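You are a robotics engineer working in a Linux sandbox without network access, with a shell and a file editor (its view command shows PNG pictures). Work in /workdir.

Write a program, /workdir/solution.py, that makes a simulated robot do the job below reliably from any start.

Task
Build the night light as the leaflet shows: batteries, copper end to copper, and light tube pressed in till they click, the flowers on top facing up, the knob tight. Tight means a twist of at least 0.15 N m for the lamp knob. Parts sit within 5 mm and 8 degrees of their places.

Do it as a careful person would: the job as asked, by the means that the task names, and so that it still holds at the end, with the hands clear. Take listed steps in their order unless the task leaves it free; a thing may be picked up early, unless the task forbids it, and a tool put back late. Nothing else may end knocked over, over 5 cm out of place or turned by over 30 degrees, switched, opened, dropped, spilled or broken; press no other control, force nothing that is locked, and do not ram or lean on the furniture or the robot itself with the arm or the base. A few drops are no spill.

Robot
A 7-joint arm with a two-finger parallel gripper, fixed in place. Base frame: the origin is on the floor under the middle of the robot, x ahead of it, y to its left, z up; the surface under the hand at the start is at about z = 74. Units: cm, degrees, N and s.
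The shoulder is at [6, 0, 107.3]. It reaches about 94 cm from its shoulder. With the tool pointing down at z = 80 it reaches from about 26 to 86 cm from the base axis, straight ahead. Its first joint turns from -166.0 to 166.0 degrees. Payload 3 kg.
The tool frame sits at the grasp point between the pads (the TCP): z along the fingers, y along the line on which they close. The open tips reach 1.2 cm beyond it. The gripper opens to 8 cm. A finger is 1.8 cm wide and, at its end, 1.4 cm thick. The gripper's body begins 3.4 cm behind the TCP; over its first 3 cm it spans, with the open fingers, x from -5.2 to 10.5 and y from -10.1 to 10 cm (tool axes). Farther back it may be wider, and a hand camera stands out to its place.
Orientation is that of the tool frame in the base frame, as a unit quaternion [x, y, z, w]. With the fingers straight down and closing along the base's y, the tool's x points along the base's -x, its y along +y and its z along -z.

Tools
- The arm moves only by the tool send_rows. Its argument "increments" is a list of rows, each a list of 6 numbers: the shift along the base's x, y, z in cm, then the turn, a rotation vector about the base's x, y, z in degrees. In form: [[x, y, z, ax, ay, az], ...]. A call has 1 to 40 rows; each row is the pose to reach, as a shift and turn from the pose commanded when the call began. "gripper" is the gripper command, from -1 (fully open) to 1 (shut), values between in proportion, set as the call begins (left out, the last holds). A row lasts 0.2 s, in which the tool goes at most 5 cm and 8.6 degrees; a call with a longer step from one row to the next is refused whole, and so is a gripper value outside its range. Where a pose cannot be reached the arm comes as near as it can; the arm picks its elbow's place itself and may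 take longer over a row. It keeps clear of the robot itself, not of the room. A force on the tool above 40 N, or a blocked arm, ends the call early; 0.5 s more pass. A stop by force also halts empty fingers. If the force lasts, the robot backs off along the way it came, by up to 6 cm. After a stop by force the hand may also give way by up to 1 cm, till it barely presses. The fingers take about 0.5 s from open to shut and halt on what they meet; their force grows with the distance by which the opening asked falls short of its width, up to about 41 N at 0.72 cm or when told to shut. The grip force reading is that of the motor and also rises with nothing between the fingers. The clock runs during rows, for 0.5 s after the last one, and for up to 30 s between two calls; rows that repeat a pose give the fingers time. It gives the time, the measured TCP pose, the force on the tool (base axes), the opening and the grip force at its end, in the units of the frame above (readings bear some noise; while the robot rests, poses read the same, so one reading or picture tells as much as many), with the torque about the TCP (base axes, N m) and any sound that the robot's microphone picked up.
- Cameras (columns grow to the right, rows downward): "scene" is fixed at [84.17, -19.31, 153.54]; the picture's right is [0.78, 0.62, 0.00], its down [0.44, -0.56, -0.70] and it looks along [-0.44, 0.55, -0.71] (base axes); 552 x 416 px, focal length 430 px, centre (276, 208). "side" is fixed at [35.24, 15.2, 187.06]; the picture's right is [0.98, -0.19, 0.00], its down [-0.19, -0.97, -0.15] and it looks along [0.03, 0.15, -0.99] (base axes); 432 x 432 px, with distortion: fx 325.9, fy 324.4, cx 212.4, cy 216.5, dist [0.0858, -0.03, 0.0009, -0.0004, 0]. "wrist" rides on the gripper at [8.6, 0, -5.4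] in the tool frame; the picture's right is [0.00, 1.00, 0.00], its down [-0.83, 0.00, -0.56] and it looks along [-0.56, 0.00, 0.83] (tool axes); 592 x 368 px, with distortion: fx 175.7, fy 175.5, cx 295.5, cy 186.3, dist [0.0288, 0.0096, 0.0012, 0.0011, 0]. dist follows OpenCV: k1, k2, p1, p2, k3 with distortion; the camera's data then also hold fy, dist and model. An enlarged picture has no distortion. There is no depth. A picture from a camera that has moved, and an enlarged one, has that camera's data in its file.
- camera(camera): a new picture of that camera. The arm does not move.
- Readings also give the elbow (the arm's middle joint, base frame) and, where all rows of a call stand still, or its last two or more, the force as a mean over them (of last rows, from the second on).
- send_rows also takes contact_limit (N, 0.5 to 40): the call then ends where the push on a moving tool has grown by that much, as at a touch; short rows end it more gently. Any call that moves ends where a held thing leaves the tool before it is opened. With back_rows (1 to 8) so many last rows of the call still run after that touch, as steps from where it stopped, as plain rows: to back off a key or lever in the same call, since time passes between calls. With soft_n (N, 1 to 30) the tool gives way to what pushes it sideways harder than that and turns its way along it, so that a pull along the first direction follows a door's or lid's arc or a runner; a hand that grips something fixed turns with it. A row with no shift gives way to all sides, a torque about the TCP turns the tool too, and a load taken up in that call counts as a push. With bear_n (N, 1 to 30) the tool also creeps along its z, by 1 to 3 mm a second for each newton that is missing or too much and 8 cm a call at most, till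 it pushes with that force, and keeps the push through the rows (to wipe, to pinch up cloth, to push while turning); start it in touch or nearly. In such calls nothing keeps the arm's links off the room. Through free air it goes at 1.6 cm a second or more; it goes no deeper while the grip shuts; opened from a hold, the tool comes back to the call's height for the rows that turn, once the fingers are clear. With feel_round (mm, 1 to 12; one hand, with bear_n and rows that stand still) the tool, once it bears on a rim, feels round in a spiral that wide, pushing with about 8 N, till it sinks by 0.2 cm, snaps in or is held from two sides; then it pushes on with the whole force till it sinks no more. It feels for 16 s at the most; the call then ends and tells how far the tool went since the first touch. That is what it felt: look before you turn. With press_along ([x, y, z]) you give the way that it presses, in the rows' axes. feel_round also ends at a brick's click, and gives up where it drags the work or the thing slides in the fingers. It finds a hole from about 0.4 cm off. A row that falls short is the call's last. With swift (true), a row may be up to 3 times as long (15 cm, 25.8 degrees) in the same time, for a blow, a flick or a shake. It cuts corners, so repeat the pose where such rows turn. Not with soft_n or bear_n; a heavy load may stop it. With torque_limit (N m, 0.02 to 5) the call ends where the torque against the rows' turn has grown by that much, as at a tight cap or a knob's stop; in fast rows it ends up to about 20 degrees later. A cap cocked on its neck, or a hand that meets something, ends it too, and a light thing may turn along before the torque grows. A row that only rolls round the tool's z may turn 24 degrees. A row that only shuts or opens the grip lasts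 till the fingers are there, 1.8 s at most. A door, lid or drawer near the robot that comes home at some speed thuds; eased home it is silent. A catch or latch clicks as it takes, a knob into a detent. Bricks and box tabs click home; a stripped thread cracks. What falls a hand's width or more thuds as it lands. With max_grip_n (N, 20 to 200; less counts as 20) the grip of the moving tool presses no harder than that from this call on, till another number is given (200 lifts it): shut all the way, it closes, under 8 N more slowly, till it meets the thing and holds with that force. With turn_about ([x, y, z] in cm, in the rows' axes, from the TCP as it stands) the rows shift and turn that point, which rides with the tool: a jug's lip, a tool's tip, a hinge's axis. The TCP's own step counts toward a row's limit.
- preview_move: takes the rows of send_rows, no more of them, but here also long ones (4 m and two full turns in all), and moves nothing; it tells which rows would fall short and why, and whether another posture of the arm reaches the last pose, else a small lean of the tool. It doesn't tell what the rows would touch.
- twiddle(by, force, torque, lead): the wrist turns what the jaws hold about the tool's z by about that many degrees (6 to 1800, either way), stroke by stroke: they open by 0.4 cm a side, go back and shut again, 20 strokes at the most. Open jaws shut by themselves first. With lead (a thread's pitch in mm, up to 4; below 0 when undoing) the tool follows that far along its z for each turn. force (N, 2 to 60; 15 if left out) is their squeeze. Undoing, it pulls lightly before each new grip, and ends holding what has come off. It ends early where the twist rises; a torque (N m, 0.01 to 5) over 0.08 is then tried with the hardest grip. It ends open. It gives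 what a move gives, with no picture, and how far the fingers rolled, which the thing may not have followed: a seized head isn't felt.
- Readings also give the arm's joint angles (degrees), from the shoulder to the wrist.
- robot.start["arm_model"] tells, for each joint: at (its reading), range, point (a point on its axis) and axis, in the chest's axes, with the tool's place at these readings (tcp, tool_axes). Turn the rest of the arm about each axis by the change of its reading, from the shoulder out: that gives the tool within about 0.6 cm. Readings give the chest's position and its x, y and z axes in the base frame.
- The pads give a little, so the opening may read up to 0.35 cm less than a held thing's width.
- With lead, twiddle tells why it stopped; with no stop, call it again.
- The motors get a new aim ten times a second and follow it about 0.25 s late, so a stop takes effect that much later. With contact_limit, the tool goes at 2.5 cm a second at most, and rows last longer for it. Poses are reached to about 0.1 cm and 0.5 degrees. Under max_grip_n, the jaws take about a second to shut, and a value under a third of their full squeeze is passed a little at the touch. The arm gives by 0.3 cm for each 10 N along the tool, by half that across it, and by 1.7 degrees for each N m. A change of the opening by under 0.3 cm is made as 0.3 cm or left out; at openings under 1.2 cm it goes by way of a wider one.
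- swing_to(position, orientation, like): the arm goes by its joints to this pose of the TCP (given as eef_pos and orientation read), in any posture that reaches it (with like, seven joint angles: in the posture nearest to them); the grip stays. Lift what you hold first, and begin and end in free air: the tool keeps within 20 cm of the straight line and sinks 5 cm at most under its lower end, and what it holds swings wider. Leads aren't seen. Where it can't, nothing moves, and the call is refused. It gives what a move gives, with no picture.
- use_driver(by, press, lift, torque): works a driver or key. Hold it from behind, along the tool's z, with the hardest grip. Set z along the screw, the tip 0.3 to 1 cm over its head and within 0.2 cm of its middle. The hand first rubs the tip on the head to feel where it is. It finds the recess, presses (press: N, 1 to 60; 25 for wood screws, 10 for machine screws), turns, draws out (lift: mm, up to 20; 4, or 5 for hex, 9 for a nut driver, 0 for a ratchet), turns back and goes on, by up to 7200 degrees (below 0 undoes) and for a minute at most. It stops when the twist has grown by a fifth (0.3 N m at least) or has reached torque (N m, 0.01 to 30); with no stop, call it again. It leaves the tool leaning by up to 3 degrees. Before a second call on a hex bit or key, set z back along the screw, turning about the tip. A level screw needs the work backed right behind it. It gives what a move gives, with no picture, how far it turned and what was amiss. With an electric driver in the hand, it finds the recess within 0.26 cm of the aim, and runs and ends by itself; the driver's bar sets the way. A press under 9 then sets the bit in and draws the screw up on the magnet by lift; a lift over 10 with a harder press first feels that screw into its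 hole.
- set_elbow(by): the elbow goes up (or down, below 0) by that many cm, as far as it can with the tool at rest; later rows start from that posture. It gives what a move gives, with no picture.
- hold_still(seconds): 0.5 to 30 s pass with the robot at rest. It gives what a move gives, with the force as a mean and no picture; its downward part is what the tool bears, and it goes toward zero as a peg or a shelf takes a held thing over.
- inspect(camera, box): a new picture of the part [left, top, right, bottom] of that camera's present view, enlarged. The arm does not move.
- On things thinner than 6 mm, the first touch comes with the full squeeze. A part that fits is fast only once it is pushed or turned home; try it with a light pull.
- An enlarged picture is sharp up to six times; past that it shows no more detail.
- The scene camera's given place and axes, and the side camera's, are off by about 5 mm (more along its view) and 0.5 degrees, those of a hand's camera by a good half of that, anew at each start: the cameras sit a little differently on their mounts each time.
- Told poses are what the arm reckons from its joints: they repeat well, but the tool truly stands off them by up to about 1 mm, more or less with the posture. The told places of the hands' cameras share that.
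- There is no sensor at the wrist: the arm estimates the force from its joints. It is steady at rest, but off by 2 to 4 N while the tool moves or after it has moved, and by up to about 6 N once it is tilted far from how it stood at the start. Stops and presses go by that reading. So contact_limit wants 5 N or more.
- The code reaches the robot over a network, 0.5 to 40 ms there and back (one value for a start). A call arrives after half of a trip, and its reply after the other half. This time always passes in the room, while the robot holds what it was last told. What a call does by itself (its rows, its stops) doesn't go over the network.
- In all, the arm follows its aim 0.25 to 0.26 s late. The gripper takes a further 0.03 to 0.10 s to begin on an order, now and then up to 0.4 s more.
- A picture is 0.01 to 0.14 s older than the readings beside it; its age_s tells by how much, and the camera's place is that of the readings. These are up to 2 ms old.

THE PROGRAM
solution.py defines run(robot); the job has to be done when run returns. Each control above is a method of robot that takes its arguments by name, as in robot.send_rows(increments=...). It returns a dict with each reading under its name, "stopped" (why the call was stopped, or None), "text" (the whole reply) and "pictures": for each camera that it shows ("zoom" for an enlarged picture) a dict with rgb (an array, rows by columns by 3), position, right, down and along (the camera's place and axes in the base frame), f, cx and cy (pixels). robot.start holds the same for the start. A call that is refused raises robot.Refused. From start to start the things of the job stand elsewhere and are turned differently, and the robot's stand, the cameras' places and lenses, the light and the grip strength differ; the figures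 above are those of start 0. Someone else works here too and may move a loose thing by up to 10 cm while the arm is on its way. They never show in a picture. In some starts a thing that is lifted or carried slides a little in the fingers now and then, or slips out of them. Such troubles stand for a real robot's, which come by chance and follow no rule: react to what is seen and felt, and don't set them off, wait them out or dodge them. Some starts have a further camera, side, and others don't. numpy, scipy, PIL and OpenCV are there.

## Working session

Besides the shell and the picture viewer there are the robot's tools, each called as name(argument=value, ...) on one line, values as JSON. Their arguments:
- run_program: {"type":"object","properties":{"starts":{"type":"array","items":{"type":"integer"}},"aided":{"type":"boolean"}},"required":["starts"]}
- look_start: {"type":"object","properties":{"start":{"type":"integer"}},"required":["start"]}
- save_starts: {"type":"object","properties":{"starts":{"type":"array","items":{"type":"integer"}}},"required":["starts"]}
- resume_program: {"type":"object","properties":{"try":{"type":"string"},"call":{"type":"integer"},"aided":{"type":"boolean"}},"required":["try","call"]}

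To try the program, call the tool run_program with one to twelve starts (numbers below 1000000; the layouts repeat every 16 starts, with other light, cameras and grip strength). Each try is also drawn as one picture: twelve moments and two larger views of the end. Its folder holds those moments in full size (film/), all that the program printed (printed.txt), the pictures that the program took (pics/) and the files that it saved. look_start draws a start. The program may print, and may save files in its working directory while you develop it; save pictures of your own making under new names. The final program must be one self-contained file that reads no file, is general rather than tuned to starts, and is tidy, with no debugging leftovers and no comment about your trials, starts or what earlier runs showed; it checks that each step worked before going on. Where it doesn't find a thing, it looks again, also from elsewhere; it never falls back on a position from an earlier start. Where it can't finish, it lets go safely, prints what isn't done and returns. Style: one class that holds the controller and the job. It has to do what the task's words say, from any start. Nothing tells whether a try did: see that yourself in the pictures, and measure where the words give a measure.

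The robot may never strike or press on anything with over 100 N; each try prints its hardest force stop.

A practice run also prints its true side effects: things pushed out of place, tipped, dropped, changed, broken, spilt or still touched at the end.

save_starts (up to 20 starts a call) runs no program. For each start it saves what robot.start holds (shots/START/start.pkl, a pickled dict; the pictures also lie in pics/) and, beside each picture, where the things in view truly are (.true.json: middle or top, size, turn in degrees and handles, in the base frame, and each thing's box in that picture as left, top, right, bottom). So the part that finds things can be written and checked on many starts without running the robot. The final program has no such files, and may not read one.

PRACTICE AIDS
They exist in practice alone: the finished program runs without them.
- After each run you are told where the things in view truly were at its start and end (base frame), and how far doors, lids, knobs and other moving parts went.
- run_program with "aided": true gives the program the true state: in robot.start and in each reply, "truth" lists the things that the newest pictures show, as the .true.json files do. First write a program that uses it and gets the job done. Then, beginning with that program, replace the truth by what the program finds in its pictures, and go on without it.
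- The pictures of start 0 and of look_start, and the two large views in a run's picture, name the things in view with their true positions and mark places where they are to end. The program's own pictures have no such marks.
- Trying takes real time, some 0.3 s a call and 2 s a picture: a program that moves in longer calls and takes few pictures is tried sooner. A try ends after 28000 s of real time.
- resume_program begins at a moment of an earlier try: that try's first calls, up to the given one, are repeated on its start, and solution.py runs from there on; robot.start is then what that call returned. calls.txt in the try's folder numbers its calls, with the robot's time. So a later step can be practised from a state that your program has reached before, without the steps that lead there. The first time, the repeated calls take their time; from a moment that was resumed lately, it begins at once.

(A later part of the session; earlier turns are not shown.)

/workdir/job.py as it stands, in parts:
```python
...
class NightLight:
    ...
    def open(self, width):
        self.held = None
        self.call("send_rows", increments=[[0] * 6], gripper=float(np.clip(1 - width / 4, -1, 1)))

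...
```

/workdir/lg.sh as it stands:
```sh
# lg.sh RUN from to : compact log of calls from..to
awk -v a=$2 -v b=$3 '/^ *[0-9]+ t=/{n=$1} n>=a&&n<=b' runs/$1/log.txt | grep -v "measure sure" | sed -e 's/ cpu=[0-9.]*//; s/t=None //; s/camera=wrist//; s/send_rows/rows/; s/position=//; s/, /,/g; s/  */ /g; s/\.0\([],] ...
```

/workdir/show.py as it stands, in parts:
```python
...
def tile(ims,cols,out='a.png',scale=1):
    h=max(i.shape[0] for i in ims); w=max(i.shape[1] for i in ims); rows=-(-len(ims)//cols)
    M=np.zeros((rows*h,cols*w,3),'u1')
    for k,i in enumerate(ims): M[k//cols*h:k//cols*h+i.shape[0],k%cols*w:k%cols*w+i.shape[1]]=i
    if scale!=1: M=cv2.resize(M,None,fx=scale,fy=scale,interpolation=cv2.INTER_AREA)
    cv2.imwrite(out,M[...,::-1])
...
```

View /workdir/runs/021_start5/film.png

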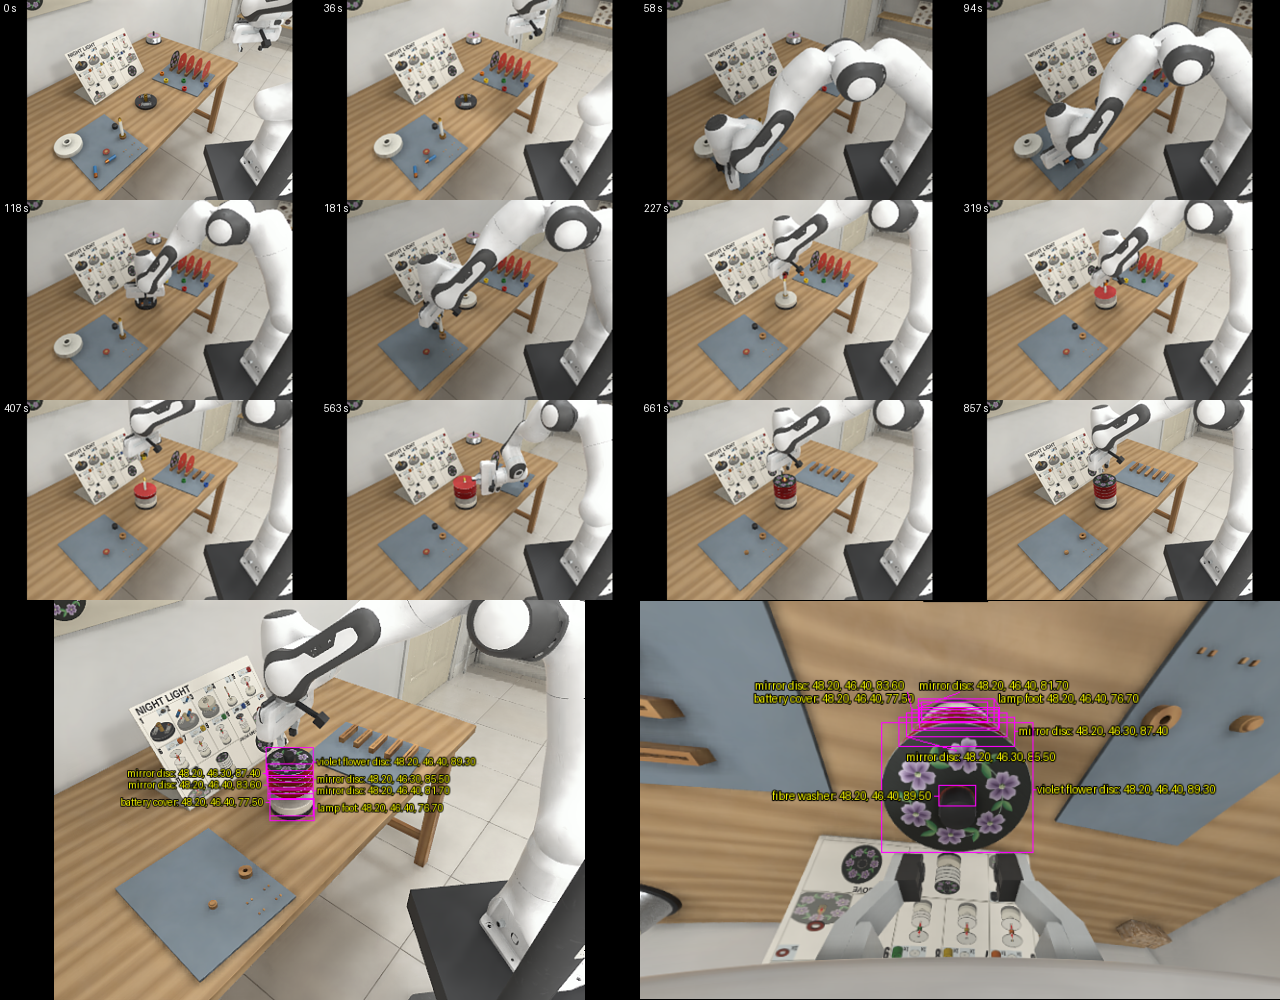

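View /workdir/start0/pics/000_scene.png

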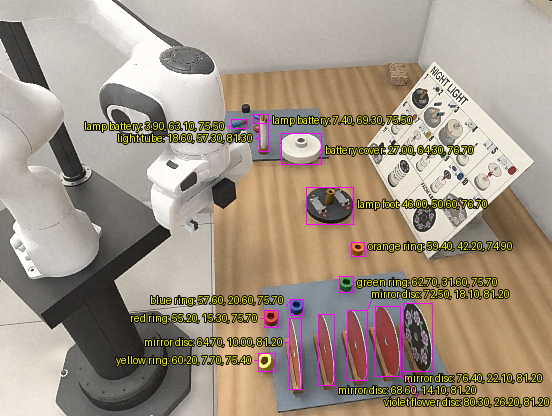

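```bash
cd /workdir; grep -n "===" runs/021_start5/log.txt; sh lg.sh 021_start5 40 110 190
```

```text
117:=== do first battery (state 46)
163:=== do second battery (state 77)
209:=== do cover (state 108)
245:=== do tube (state 129)
286:=== do red ring (state 153)
322:=== do mirror disc 1 (state 174)
395:=== do orange ring (state 228)
430:=== do mirror disc 2 (state 248)
510:=== do yellow ring (state 308)
545:=== do mirror disc 3 (state 328)
625:=== do green ring (state 388)
702:=== do mirror disc 4 (state 438)
744:=== do blue ring (state 465)
778:=== do flower disc (state 484)
815:=== do washer (state 507)
852:=== do knob (state 528)
 40 inspect 
 fit0 measure score 0.73 at [12.82 63.38 75.84] axis [-0.57 0.82 -0.04]
 remember second battery [12.82 63.38 75.84] axis [-0.57 0.82 -0.04] | ERR [ 0.06 -0.17 0.34] truth yaw 35.0 tilt 0
 41 inspect 
 fit0 measure score 0.87 at [21.78 82.43 74.8 ] axis [0. 0. 1.]
 remember cover [21.78 82.43 74.8 ] axis [-0. -0. 1.] | ERR [-0.02 0.13 0.02] truth yaw 86.0 tilt 0
 42 inspect 
 fit0 measure score 0.15 at [50.98 35. 87.5 ] axis [-0. 0.02 1. ]
 fit1 measure score 0.15 at [52.58 34.38 87.65] axis [-0.02 -0.04 1. ]
 43 inspect 
 fit0 measure score 0.23 at [40.05 44.77 87.41] axis [ 0.01 -0.03 1. ]
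 44 inspect 
 fit0 measure score 0.72 at [24.59 58.65 87.67] axis [0. 0.01 1. ]
 remember tube [24.59 58.65 87.67] axis [0. 0. 1.] | ERR [-0.01 0.05 0.17] truth yaw -48.0 tilt 0
 45 inspect 
 fit0 measure score 0.71 at [16.53 65.72 75.65] axis [0.01 0.02 1. ]
 remember washer [16.53 65.72 75.65] axis [0. 0. 1.] | ERR [ 0.03 0.22 -0.25] truth yaw -48.0 tilt 0
 46 inspect 
 fit0 measure score 0.81 at [31.24 63.01 75.05] axis [-0.02 -0.02 1. ]
 remember knob [31.24 63.01 75.05] axis [-0. -0. 1.]
=== do first battery (state 46)
 47 t=48.9 rows n=1 to=[0,0,0,0,0,0] gripper=-0.7 -> p=[18.32,48.44,108] F=[2,-1.5,0.5] w=6.79 
 48 t=52.1 swing_to [7.5,69.2,85.4] like=[89,40,0,93,-0,47,-12] -> p=[7.53,69.12,85.36] F=[1,-1.2,0.6] w=6.79 
 49 inspect 
 fit0 measure score 0.81 at [ 7.57 69.2 75.48] axis [-0.98 -0.2 -0. ]
 fit1 measure score 0.81 at [ 7.57 69.2 75.48] axis [-0.98 -0.2 -0. ]
 remember first battery [ 7.57 69.2 75.48] axis [-0.98 -0.2 -0. ] | ERR [ 0.13 0.01 -0.02] truth yaw 102.0 tilt 0
 50 t=54.4 rows n=3 to=[-0.01,0.03,-5.53,-0.11,0.33,-0.03] -> p=[7.5,69.2,79.92] F=[0.1,-0.2,1.7] w=6.79 
 51 t=55.1 rows n=1 to=[0.02,-0.05,-0.09,-0.04,-0.32,-0.03] -> p=[7.62,69.16,79.73] F=[0.5,-0.5,1.5] w=6.79 
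 52 inspect 
 fit0 measure score 0.80 at [ 7.57 69.23 75.51] axis [-0.98 -0.19 -0.01]
 remember first battery [ 7.57 69.23 75.51] axis [-0.98 -0.19 -0.01] | ERR [0.13 0.04 0.01] truth yaw 102.0 tilt 0
 53 t=56.1 rows n=1 to=[-0.09,0.03,-1.17,0.07,0.18,-0.03] -> p=[7.49,69.21,78.59] F=[1.1,-0.3,0.7] w=6.79 
 54 t=57.8 rows n=6 to=[0.04,-0.02,-2.23,0.07,0.18,-0.03] contact_limit=6 -> p=[7.53,69.22,76.38] F=[0.3,0,1.2] w=6.79 
 55 t=59.2 rows n=1 to=[0,0,0,0,0,0] gripper=1.0 max_grip_n=200 -> p=[7.53,69.12,76.39] F=[0.4,0,0.9] w=4.93 
 56 t=60.7 rows n=5 to=[0,0,3,0,0,0] -> p=[7.52,69.12,79.38] F=[0.4,-0.4,-1.6] w=4.93 
 57 t=61.6 rows n=1 to=[0,0,3,0,0,0] -> p=[7.5,69.12,82.32] F=[-0.5,-0.5,-0.4] w=4.93 
 58 t=65.4 swing_to [51.5,46.5,91.9] like=[46,27,0,104,-0,49,47] -> p=[51.51,46.43,91.91] F=[0.4,-0.8,-0.4] w=4.93 
 59 t=66.5 swing_to [51.5,46.5,85.9] like=[46,33,-0,104,-0,42,47] -> p=[51.5,46.5,85.87] F=[1,-1.4,1.2] w=4.93 
 60 inspect 
 fit0 measure_lamp score 0.68 at [48.22 46.41 73.97] axis [ 0. -0. 1.]
 lamp ok [48.22 46.41 73.97] yaw -1.2 tilt 0.03 | ERR [ 0.02 0.01 -2.73] truth yaw -1.0 tilt 0
 61 t=67.9 rows n=2 to=[-0.05,-0.23,-3.64,0.01,0.1,0.28] -> p=[51.46,46.28,82.27] F=[0.6,-0.2,0.7] w=4.93 
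 62 inspect 
 fit0 measure_held score 0.94 at [51.41 46.32 82.35] axis [-0. -0.01 -1. ]
 held first battery moved 0.14 in_hand [ 0.01 -0.03 0.8 ] axis [-0. 1. 0.01] | ERR [-0.03 -0.05 0.07] truth yaw -1.0 tilt 0
 63 t=68.8 rows n=1 to=[0.04,0.02,-1.53,0.5,-0.29,0.52] -> p=[51.56,46.27,80.69] F=[-0.3,-0.9,0.8] w=4.93 
 64 t=71.1 rows n=9 to=[-0.06,0.03,-2.45,0.04,-0.29,-0.4] contact_limit=6 -> p=[51.48,46.27,78.27] F=[-0.8,0.2,1.9] w=4.93 
 65 t=72.0 rows n=1 to=[0,0,0,0,0,0] gripper=-0.43 -> p=[51.47,46.26,78.24] F=[-0.8,0.2,1.4] w=5.74 
 66 t=72.9 rows n=1 to=[0,0,2.5,0,0,0] -> p=[51.42,46.26,80.74] F=[1.1,-1,-1.3] w=5.74 
 67 t=73.8 rows n=1 to=[0,0,0,0,0,0] gripper=1.0 max_grip_n=200 -> p=[51.42,46.27,80.75] F=[1.1,-1.1,-1.2] w=0.0 
 68 t=74.5 rows n=1 to=[0.08,0.01,-1.3,-0.45,0.46,0] -> p=[51.49,46.32,79.49] F=[0.6,-0.8,1.1] w=0.0 
 69 t=75.4 rows n=2 to=[0,0,-0.25,0,0,0] -> p=[51.54,46.33,79.22] F=[0.6,-0.5,0.9] w=0.0 
 70 t=76.3 rows n=2 to=[0,0,-0.25,0,0,0] -> p=[51.56,46.33,79.07] F=[0,-1.5,4.5] w=0.0 
 71 t=77.2 rows n=2 to=[0,0,-0.25,0,0,0] -> p=[51.65,46.34,78.96] F=[0.6,-2.5,6.4] w=0.0 
 72 t=78.2 rows n=2 to=[0,0,-0.25,0,0,0] -> p=[51.61,46.33,78.72] F=[0.8,-2.3,7.2] w=0.0 
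 73 t=79.1 rows n=2 to=[0,0,-0.25,0,0,0] -> p=[51.64,46.34,78.53] F=[0.7,-2.1,7.6] w=0.0 heard: snap
 74 t=79.8 rows n=1 to=[0,0,0.29,0,0,0] -> p=[51.62,46.34,78.53] F=[2.1,-1,4.3] w=0.0 
 75 t=80.9 rows n=1 to=[0,0,0,0,0,0] gripper=-0.52 -> p=[51.56,46.29,78.47] F=[0.4,-0.6,1.4] w=6.12 
 76 t=81.8 rows n=2 to=[0,0,6.73,0,0,0] -> p=[51.52,46.23,85.14] F=[1.1,-0.8,-0.4] w=6.12 
 77 inspect 
 fit0 measure score 0.72 at [51.51 46.31 76.59] axis [ 0.02 1. -0. ]
=== do second battery (state 77)
 78 t=83.3 rows n=1 to=[0,0,0,0,0,0] gripper=-0.7 -> p=[51.52,46.28,85.26] F=[0.3,-1,0.3] w=6.84 
 79 t=86.7 swing_to [12.7,63.5,97.7] like=[84,21,0,103,-1,56,50] -> p=[12.68,63.51,97.73] F=[0.7,-1.3,0.2] w=6.84 
 80 t=87.9 swing_to [12.7,63.6,85.7] like=[84,32,0,106,-1,43,51] -> p=[12.76,63.58,85.69] F=[-0.1,-0.3,0] w=6.84 
 81 inspect 
 fit0 measure score 0.69 at [12.77 63.53 75.63] axis [-0.56 0.83 -0.02]
 fit1 measure score 0.70 at [12.77 63.53 75.63] axis [-0.56 0.83 -0.02]
 remember second battery [12.77 63.53 75.63] axis [-0.56 0.83 -0.02] | ERR [-0. -0.02 0.13] truth yaw 35.0 tilt 0
 82 t=90.2 rows n=3 to=[-0,-0.04,-5.71,0.73,0.44,-0.46] -> p=[12.71,63.52,79.95] F=[1,-0.6,1.2] w=6.84 
 83 inspect 
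 fit0 measure score 0.78 at [12.78 63.55 75.57] axis [-0.56 0.83 -0.02]
 remember second battery [12.78 63.55 75.57] axis [-0.56 0.83 -0.02] | ERR [ 0.01 -0. 0.07] truth yaw 35.0 tilt 0
 84 t=91.1 rows n=1 to=[0.06,-0,-1.34,-0.23,0.03,0.05] -> p=[12.81,63.46,78.59] F=[0.4,-0.4,0.7] w=6.84 
 85 t=92.8 rows n=6 to=[-0.03,0.04,-2.18,0.02,-0.01,0.05] contact_limit=6 -> p=[12.81,63.55,76.4] F=[0.3,-0.3,1.2] w=6.84 
 86 t=94.3 rows n=1 to=[0,0,0,0,0,0] gripper=1.0 max_grip_n=200 -> p=[12.81,63.55,76.41] F=[0.3,-0.2,1.2] w=4.96 
 87 t=95.8 rows n=5 to=[0,0,3,0,0,0] -> p=[12.79,63.5,79.48] F=[0.1,-0.4,-1.8] w=4.96 
 88 t=96.5 rows n=1 to=[0,0,3,0,0,0] -> p=[12.79,63.53,82.41] F=[1.5,-0.4,-0.6] w=4.96 
 89 t=100.1 swing_to [12.4,59.5,100.4] like=[83,13,1,112,-1,56,50] -> p=[12.37,59.57,100.43] F=[-0.3,-1,-1.1] w=4.96 
 90 t=102.5 swing_to [45,46.5,86] like=[50,27,-0,115,0,38,51] -> p=[44.91,46.53,86.02] F=[0.4,-1.2,-0.5] w=4.96 
 91 inspect 
 fit0 measure_lamp score 0.64 at [48.26 46.41 73.98] axis [ 0. -0. 1.]
 lamp ok [48.26 46.41 73.98] yaw -1.2 tilt 0.01 | ERR [ 0.06 0.01 -2.72] truth yaw -1.0 tilt 0
 92 t=104.5 rows n=2 to=[0.11,-0.11,-3.78,-0.11,-0.11,-0.1] -> p=[45.1,46.42,82.24] F=[-0.9,-1.6,-0.2] w=4.96 
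 93 inspect 
 fit0 measure_held score 0.89 at [45.07 46.44 82.27] axis [-0.01 -0.01 -1. ]
 held second battery moved 0.07 in_hand [ 0.1 -0.03 0.82] axis [-0. 1. 0.01] | ERR [ 0. -0.02 0.03] truth yaw 0.0 tilt 1
 94 t=105.5 rows n=1 to=[-0.05,0.04,-1.47,0.31,-0.4,-0.01] -> p=[45.05,46.44,80.74] F=[-0.4,-0.4,1.1] w=4.96 
 95 t=107.8 rows n=9 to=[0,0.02,-2.47,0.32,0.18,-0.13] contact_limit=6 -> p=[45.06,46.42,78.26] F=[-0.5,-0.7,1.8] w=4.96 
 96 t=108.7 rows n=1 to=[0,0,0,0,0,0] gripper=-0.43 -> p=[45.06,46.42,78.26] F=[-0.5,-0.7,2] w=5.74 
 97 t=109.4 rows n=1 to=[0,0,2.5,0,0,0] -> p=[45.01,46.37,80.74] F=[1,-1.6,-0.7] w=5.74 
 98 t=110.3 rows n=1 to=[0,0,0,0,0,0] gripper=1.0 max_grip_n=200 -> p=[45.04,46.45,80.75] F=[0.1,-1.3,-0.7] w=0.0 
 99 t=111.2 rows n=1 to=[-0.09,-0.01,-1.3,-0.45,0.46,0] -> p=[44.95,46.46,79.47] F=[0.2,-0.6,-0.3] w=0.0 
 100 t=112.1 rows n=2 to=[0,0,-0.25,0,0,0] -> p=[44.94,46.44,79.29] F=[0.6,-0.5,0.4] w=0.0 
 101 t=113.0 rows n=2 to=[0,0,-0.25,0,0,0] -> p=[44.95,46.46,79.1] F=[0.7,-0.1,1.9] w=0.0 
 102 t=113.9 rows n=2 to=[0,0,-0.25,0,0,0] -> p=[44.98,46.45,78.99] F=[0.8,-1.4,5] w=0.0 
 103 t=114.8 rows n=2 to=[0,0,-0.25,0,0,0] -> p=[44.99,46.48,78.9] F=[1,-3.2,8.2] w=0.0 
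 104 t=115.7 rows n=2 to=[0,0,-0.25,0,0,0] -> p=[45,46.48,78.5] F=[-0.6,-2.5,8] w=0.0 heard: snap
 105 t=116.4 rows n=1 to=[0,0,0.28,0,0,0] -> p=[44.94,46.44,78.5] F=[0.4,-1,0.8] w=0.0 
 106 t=117.5 rows n=1 to=[0,0,0,0,0,0] gripper=-0.52 -> p=[44.94,46.43,78.49] F=[0.7,-0.9,0.3] w=6.12 
 107 t=118.5 rows n=2 to=[0,0,6.7,0,0,0] -> p=[44.91,46.41,85.19] F=[-0.4,-1.1,0.5] w=6.12 
 108 inspect 
 fit0 measure score 0.80 at [44.85 46.45 76.73] axis [ 0.02 1. -0.02]
=== do cover (state 108)
 109 t=128.8 rows n=1 to=[0,0,0,0,0,0] gripper=-0.34 -> p=[44.92,46.43,85.22] F=[-0.4,-1.2,0.6] w=5.31 
 110 t=131.9 swing_to [20.9,79.1,93.4] like=[79,46,0,77,-3,38,6] -> p=[20.83,79.12,93.37] F=[1.6,-1.3,-0.5] w=5.31 
```

```bash
cd /workdir; python3 - <<'E'
import json,glob,collections
c=collections.Counter()
for s in range(16):
    names=set()
    for f in glob.glob(f'shots/{s}/**/*.true.json',recursive=True):
        d=json.load(open(f)); d=d if isinstance(d,list) else d.get('things',d)
        for t in d: names.add(t['name'])
    c.update(names)
print(c)
E
cat tab.py | head -20; ls shots/3 shots/3/pics; cat show.py | head -30
```

```text
Counter({'lamp foot': 16, 'yellow ring': 16, 'fibre washer': 16, 'green ring': 16, 'violet flower disc': 16, 'orange ring': 16, 'red ring': 16, 'blue ring': 16, 'mirror disc': 16, 'battery cover': 16, 'light tube': 16, 'lamp battery': 16})
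import json,glob,pickle,numpy as np
np.set_printoptions(precision=1,suppress=True,linewidth=200)
for s in range(16):
    d=pickle.load(open(f'shots/{s}/start.pkl','rb'))
    T={}
    for f in glob.glob(f'shots/{s}/pics/*.true.json'):
        for t in json.load(open(f))['things']:
            T[(t['name'],tuple(t['centre']))]=t
    print('== start',s,d['eef_pos'],d['orientation'],d['joint angles'],d['chest position'],list(d['pictures']), d['pictures']['scene']['position'])
    out=[]
    for (n,c),t in sorted(T.items()):
        r=np.hypot(c[0]-6,c[1])
        out.append(f"{n.replace('lamp ','')[:9]} {c[0]},{c[1]},{c[2]} y{t['yaw']:.0f}"+(f" t{t['tilt']}" if t['tilt'] not in (0,90) else '')+f" r{r:.0f}")
    print(' | '.join(out))
shots/3:
pics
start.pkl

shots/3/pics:
000_scene.json
000_scene.png
000_scene.true.json
000_side.json
000_side.png
000_side.true.json
000_wrist.json
000_wrist.png
000_wrist.true.json
import sys,pickle,numpy as np,cv2
def tile(ims,cols,out='a.png',scale=1):
    h=max(i.shape[0] for i in ims); w=max(i.shape[1] for i in ims); rows=-(-len(ims)//cols)
    M=np.zeros((rows*h,cols*w,3),'u1')
    for k,i in enumerate(ims): M[k//cols*h:k//cols*h+i.shape[0],k%cols*w:k%cols*w+i.shape[1]]=i
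    if scale!=1: M=cv2.resize(M,None,fx=scale,fy=scale,interpolation=cv2.INTER_AREA)
    cv2.imwrite(out,M[...,::-1])
def ortho(view,T,half,n=560,step=1,hy=None):
    from core import project,sample,carry
    a=(np.arange(n)-(n-1)/2)*2*half/n
    A,B=np.meshgrid(a,-a)
    X=carry(T,np.stack([A,B,0*A],-1))
    im=sample(view.rgb,project(view,X)).copy()
    o=im.copy()
    for k in np.arange(-20,20,step):
        x=int(round((k+half)/2/half*n-.5)); cv2.line(o,(x,0),(x,n),(0,255,255),1); cv2.line(o,(0,n-1-x),(n,n-1-x),(0,255,255),1)
    im=cv2.addWeighted(im,.75,o,.25,0)
    for k in np.arange(-20,20,step):
        x=int(round((k+half)/2/half*n-.5)); cv2.putText(im,f'{k:g}',(x,12),0,.35,(255,0,0)); cv2.putText(im,f'{k:g}',(0,n-1-x),0,.35,(255,0,0))
    return im
```

```bash
cd /workdir; python3 - <<'E'
import pickle,cv2,numpy as np,show
ims=[]
for s in range(16):
    st=pickle.load(open(f'shots/{s}/start.pkl','rb'))
    im=st['pictures']['scene']['rgb'].copy()
    cv2.putText(im,str(s),(4,20),0,.8,(255,0,255),2); ims.append(im)
show.tile(ims,4,'a.png',0.8)
E
```

```text
(no output)
```

View /workdir/a.png

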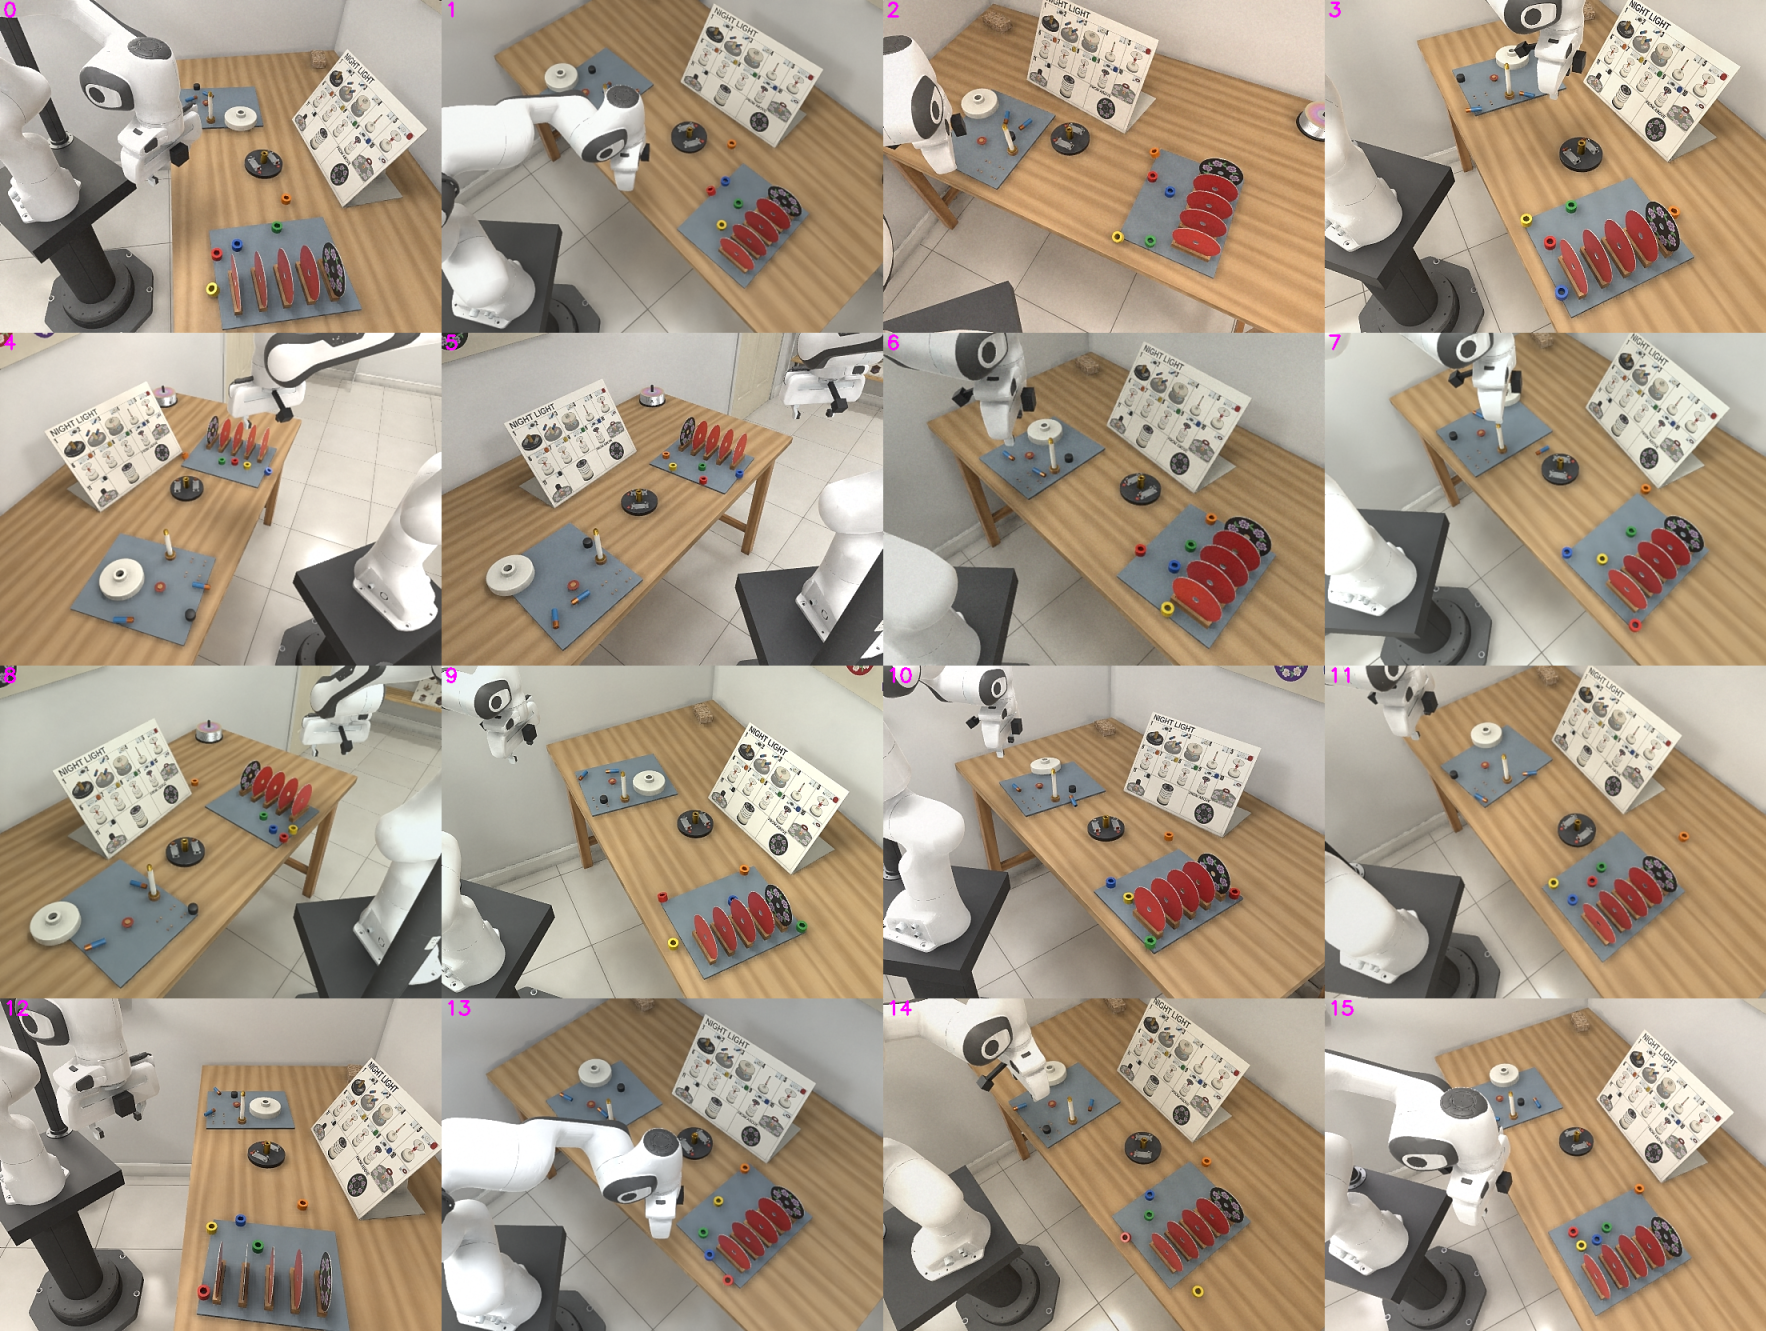

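```bash
cd /workdir; cat runs/022_start5/printed.txt | cut -c1-260; grep -h "contact_limit" runs/021_start*/log.txt | grep -v "w=[0-9.]*  *$" | sed 's/ cpu=[0-9.]*//' | cut -c1-230 | head -14; grep -h "held " runs/021_start5/log.txt | cut -c1-130 | awk 'NR%3==0' | head -20; grep -h "measure_held score" runs/021_start*/log.txt | awk '{print $4}' | sort -n | head -12 | tr '\n' ' '
```

```text
release 4.039999999999983 lamp [48.23 46.42 74.05]
plain (0, 0, 0) -1.42 [1 0 0] w0.09 | -3.45 [0 0 1] w0.09
plain (0.2, 0, 0) -0.54 [-1 -1  3] w0.09
plain (0, -0.2, 0) -1.44 [0 2 0] w0.09 | -3.48 [0 2 2] w0.09
plain (-0.25, 0.2, 0) -0.54 [ 0 -2  2] w0.09
dither (0, 0, 0) 0.07 [-2  0 -1] w0.09 | -0.29 [-1  0 -1] w0.09 | -0.69 [-2  0 -1] w0.09 | -0.99 [0 0 1] w0.09 | -3.02 [-1 -2  1] w0.09
dither (0.2, 0, 0) 0.03 [-1  0 -1] w0.09 | -0.33 [-1  1  0] w0.09 | -0.59 [-4  0  3] w0.09 | -1.03 [-5  0  1] w0.09 | -3.03 [-4  0  1] w0.09
dither (0, -0.2, 0) 0.01 [ 0 -1  0] w0.09 | -0.32 [ 0 -2  1] w0.09 | -0.57 [0 0 3] w0.09 | -1.06 [0 0 0] w0.09 | -3.02 [-1 -1  1] w0.09
dither (-0.25, 0.2, 0) -0.04 [1 1 0] w0.09 | -0.32 [2 1 3] w0.09 | -0.54 [4 1 6] w0.09 | -1.09 [ 4 -1  2] w0.09 | -3.06 [ 5 -1  2] w0.09
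soft (0, 0, 0) -1.47 [ 1  1 -2] w0.09 | [ 0.04 -0.01]1.2 | -3.45 [ 1  3 -2] w0.09
soft (0.2, 0, 0) -0.61 [ 1 -2 -2] w0.09 | [-0.12 -0.08]1.6
soft (0, -0.2, 0) -1.49 [1 2 0] w0.09 | [-0.05  0.07]0.1 | -3.47 [1 1 0] w0.09
soft (-0.25, 0.2, 0) -1.47 [3 0 2] w0.09 | [ 0.08 -0.17]0.4 | -3.43 [ 3 -3  2] w0.09
calls 282 time 369.5
 123 t=155.3 send_rows n=15 to=[0.01, 0.02, -4.38, -0.06, 0.08, -0.12] contact_limit=6 -> p=[45.96, 50.57, 79.58] F=[-0.8, -1.4, 0.8] w=3.53 stopped in row 15: the force on the tool changed by as much as was asked; the commanded p
 142 t=183.3 send_rows n=6 to=[0.03, 0.07, -1.52, 0.04, -0.18, 0.34] contact_limit=6 -> p=[46.11, 50.76, 88.46] F=[-1.6, -1.6, 0.9] w=1.3 stopped in row 6: the force on the tool changed by as much as was asked; the commanded pos 
 192 t=255.1 send_rows n=20 to=[0.01, -0.04, -5.76, -0.05, -0.25, -0.13] contact_limit=6 -> p=[48.36, 45.88, 90.64] F=[-2.2, -1.9, 5.4] w=0.02 stopped in row 5: the force on the tool changed by as much as was asked; the commanded 
 198 t=259.5 send_rows n=20 to=[0.01, 0.06, -5.79, -0.13, 0.15, -0.37] contact_limit=6 -> p=[48.44, 45.83, 90.63] F=[-2.8, -1.8, 5.5] w=0.02 stopped in row 5: the force on the tool changed by as much as was asked; the commanded po
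 204 t=264.4 send_rows n=20 to=[0.03, -0.02, -5.78, -0.05, -0.25, -0.13] contact_limit=6 -> p=[48.75, 45.89, 90.24] F=[-2.6, -1.1, 6.8] w=0.06 stopped in row 7: the force on the tool changed by as much as was asked; the commanded 
 210 t=268.9 send_rows n=20 to=[0.0, -0.06, -5.78, -0.03, 0.09, 0.04] contact_limit=6 -> p=[48.52, 46.17, 90.53] F=[-2.2, -1.0, 7.4] w=0.04 stopped in row 6: the force on the tool changed by as much as was asked; the commanded pos
 216 t=274.3 send_rows n=20 to=[-0.01, 0.05, -5.78, 0.22, 0.05, -0.05] contact_limit=6 -> p=[48.28, 46.18, 88.08] F=[-2.5, -0.8, 2.0] w=0.0 stopped in row 12: the held thing left the tool; the commanded pose is now the measured on
  58 t=70.6 send_rows n=9 to=[-0.02, 0.0, -2.42, 0.13, -0.19, 0.41] contact_limit=6 -> p=[61.68, 43.55, 78.94] F=[-1.1, -1.1, 2.1] w=4.96 stopped in row 9: the force on the tool changed by as much as was asked; the commanded pos 
 193 t=258.1 send_rows n=20 to=[0.0, -0.03, -5.78, 0.05, -0.42, -0.39] contact_limit=6 -> p=[49.27, 41.5, 90.56] F=[0.6, -4.8, 4.5] w=0.09 stopped in row 5: the force on the tool changed by as much as was asked; the commanded pos 
 200 t=262.9 send_rows n=20 to=[-0.0, 0.09, -5.7, 0.05, -0.34, -0.31] contact_limit=6 -> p=[49.2, 41.34, 90.4] F=[0.4, -1.8, 2.6] w=0.09 stopped in row 6: the force on the tool changed by as much as was asked; the commanded pos 
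 206 t=266.9 send_rows n=19 to=[-0.01, 0.08, -5.64, 0.03, -0.17, 0.19] contact_limit=6 -> p=[49.53, 41.37, 90.89] F=[0.5, -2.0, 4.2] w=0.09 stopped in row 4: the force on the tool changed by as much as was asked; the commanded pos
 212 t=270.8 send_rows n=19 to=[0.01, -0.07, -5.63, -0.37, -0.2, 0.18] contact_limit=6 -> p=[49.3, 41.79, 90.86] F=[2.1, -2.9, 4.3] w=0.09 stopped in row 4: the force on the tool changed by as much as was asked; the commanded pos 
 218 t=274.8 send_rows n=19 to=[-0.01, 0.0, -5.64, -0.09, 0.39, 0.1] contact_limit=6 -> p=[49.1, 41.61, 90.74] F=[1.2, -3.8, 2.2] w=0.09 stopped in row 4: the force on the tool changed by as much as was asked; the commanded pos 
 224 t=280.3 send_rows n=20 to=[0.01, -0.02, -5.72, -0.08, 0.31, 0.02] contact_limit=6 -> p=[49.06, 41.36, 88.55] F=[3.7, -4.3, 2.7] w=0.09 stopped in row 12: the force on the tool changed by as much as was asked; the commanded po
       fit0 measure_held score 0.89 at [45.07 46.44 82.27] axis [-0.01 -0.01 -1.  ]
     held cover moved 0.04 in_hand [ 1.14 -0.01  3.99] axis [-0.35  0.   -0.94] | ERR [-0.02  0.09 -0.02] truth yaw 54.0 tilt 0
       fit0 measure_held score 0.76 at [48.23 46.44 93.55] axis [-0.01 -0.02 -1.  ]
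     held mirror disc 1 moved 0.05 in_hand [0.21 0.   5.05] axis [ 0. -1. -0.] | ERR [-0.02  0.01  0.04] truth yaw 11.0 tilt 179
     held mirror disc 1 moved 0.02 in_hand [0.19 0.   5.01] axis [ 0. -1. -0.] | ERR [ 0.03 -0.05 -0.06] truth yaw 11.0 tilt 179
     held orange ring moved 0.01 in_hand [-0.   -0.01  0.49] axis [-0.17 -0.   -0.99] | ERR [0.09 0.06 0.02] truth yaw 39.0 tilt 0
     held mirror disc 2 moved 0.07 in_hand [0.02 0.   5.08] axis [-0. -1. -0.] | ERR [ 0.01 -0.09  0.02] truth yaw 12.0 tilt 179
     held mirror disc 2 moved 0.04 in_hand [0.08 0.   5.07] axis [-0. -1. -0.] | ERR [-0.02 -0.07 -0.04] truth yaw 12.0 tilt 180
     held yellow ring moved 0.07 in_hand [ 0.03 -0.    0.6 ] axis [-0.02 -0.01 -1.  ] | ERR [0.   0.03 0.06] truth yaw 142.0 tilt 
     held mirror disc 3 moved 0.11 in_hand [0.05 0.   5.09] axis [ 0. -1. -0.] | ERR [ 0.03 -0.04  0.04] truth yaw 12.0 tilt 179
     held mirror disc 3 moved 0.00 in_hand [0.07 0.   5.02] axis [ 0. -1. -0.] | ERR [ 0.01 -0.07  0.01] truth yaw 11.0 tilt 180
     held green ring moved 0.06 in_hand [-0.03 -0.    0.53] axis [-0.03 -0.   -1.  ] | ERR [0.03 0.05 0.06] truth yaw -108.0 tilt 
       fit0 measure_held score 0.73 at [48.56 46.4  93.34] axis [ 0.    0.01 -1.  ]
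     held green ring moved 0.00 in_hand [-0.03 -0.    0.54] axis [-0.02 -0.01 -1.  ] | ERR [ 0.04  0.04 -0.01] truth yaw -108.0 ti
       fit0 measure_held score 0.73 at [48.03 46.45 93.31] axis [ 0.01  0.   -1.  ]
     held green ring moved 0.01 in_hand [-0.03 -0.    0.53] axis [-0.02 -0.   -1.  ] | ERR [0.02 0.09 0.02] truth yaw -108.0 tilt 
       fit0 measure_held score 0.75 at [48.4  46.44 93.46] axis [-0.01 -0.02 -1.  ]
       fit0 measure_held score 0.67 at [48.2  46.54 92.64] axis [ 0.01 -0.03 -1.  ]
       fit0 measure_held score 0.69 at [48.16 46.5  93.62] axis [ 0.01  0.   -1.  ]
0.65 0.65 0.67 0.67 0.69 0.69 0.69 0.69 0.72 0.72 0.73 0.73 
```

```bash
cd /workdir; for r in 020_start0 020_start2 021_start0 021_start2 021_start3 021_start4 021_start6; do echo "## $r"; cat runs/$r/printed.txt | cut -c1-100 | head -12; grep -B2 "left the tool" runs/$r/log.txt | grep " t=" | sed 's/ cpu=[0-9.]*//; s/like=[^]]*]//' | cut -c1-150; done
```

```text
## 020_start0
mirror disc 1: it is not to be seen
mirror disc 1: it is not to be seen
mirror disc 1: it is not to be seen
mirror disc 1: it is not to be seen
Not done: mirror disc 1, orange ring, mirror disc 2, yellow ring, mirror disc 3, green ring, mirror 
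calls 483 time 604.3
## 020_start2
cover: it slipped out of the fingers
mirror disc 1: it is not to be seen
mirror disc 1: it is not to be seen
mirror disc 1: it is not to be seen
mirror disc 1: it is not to be seen
Not done: mirror disc 1, orange ring, mirror disc 2, yellow ring, mirror disc 3, green ring, mirror 
calls 468 time 617.0
 138 t=164.8 send_rows n=5 to=[0.0, 0.0, 3.0, 0.0, 0.0, 0.0] -> p=[18.9, 82.24, 81.87] F=[3.3, -1.5, -2.8] w=3.51  
 139 t=165.7 send_rows n=1 to=[0.0, 0.0, 3.0, 0.0, 0.0, 0.0] -> p=[18.92, 82.3, 84.91] F=[1.7, -1.8, -0.9] w=3.51  
 140 t=168.1 swing_to position=[46.9, 64.8, 88.4]  -> p=[39.91, 71.74, 87.69] F=[11.1, -4.8, 2.3] w=0.0 the held thing left the tool; the commanded po
## 021_start0
mirror disc 1: it slipped out of the fingers
mirror disc 1: there is no way to take it
mirror disc 1: there is no way to take it
mirror disc 1: there is no way to take it
Not done: mirror disc 1, orange ring, mirror disc 2, yellow ring, mirror disc 3, green ring, mirror 
calls 227 time 289.1
 215 t=271.6 send_rows n=1 to=[0.13, -0.02, -0.7, -0.15, -0.18, -0.03] -> p=[48.26, 46.09, 91.38] F=[-2.0, -1.0, 2.7] w=0.02  
 216 t=274.3 send_rows n=20 to=[-0.01, 0.05, -5.78, 0.22, 0.05, -0.05] contact_limit=6 -> p=[48.28, 46.18, 88.08] F=[-2.5, -0.8, 2.0] w=0.0 stopped in
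## 021_start2
second battery: there is no way to take it
second battery: there is no way to take it
second battery: there is no way to take it
second battery: there is no way to take it
Not done: second battery, cover, tube, red ring, mirror disc 1, orange ring, mirror disc 2, yellow r
calls 86 time 107.0
## 021_start3
second battery: there is no way to take it
second battery: there is no way to take it
second battery: there is no way to take it
second battery: there is no way to take it
Not done: second battery, cover, tube, red ring, mirror disc 1, orange ring, mirror disc 2, yellow r
calls 82 time 95.1
## 021_start4
first battery: it did not click
first battery: it is not to be seen
first battery: it is not to be seen
first battery: it is not to be seen
Not done: first battery, second battery, cover, tube, red ring, mirror disc 1, orange ring, mirror d
calls 223 time 370.9
## 021_start6
mirror disc 1: it does not go into its place
mirror disc 1: it is not to be seen
mirror disc 1: it is not to be seen
mirror disc 1: it is not to be seen
Not done: mirror disc 1, orange ring, mirror disc 2, yellow ring, mirror disc 3, green ring, mirror 
calls 379 time 523.5
```

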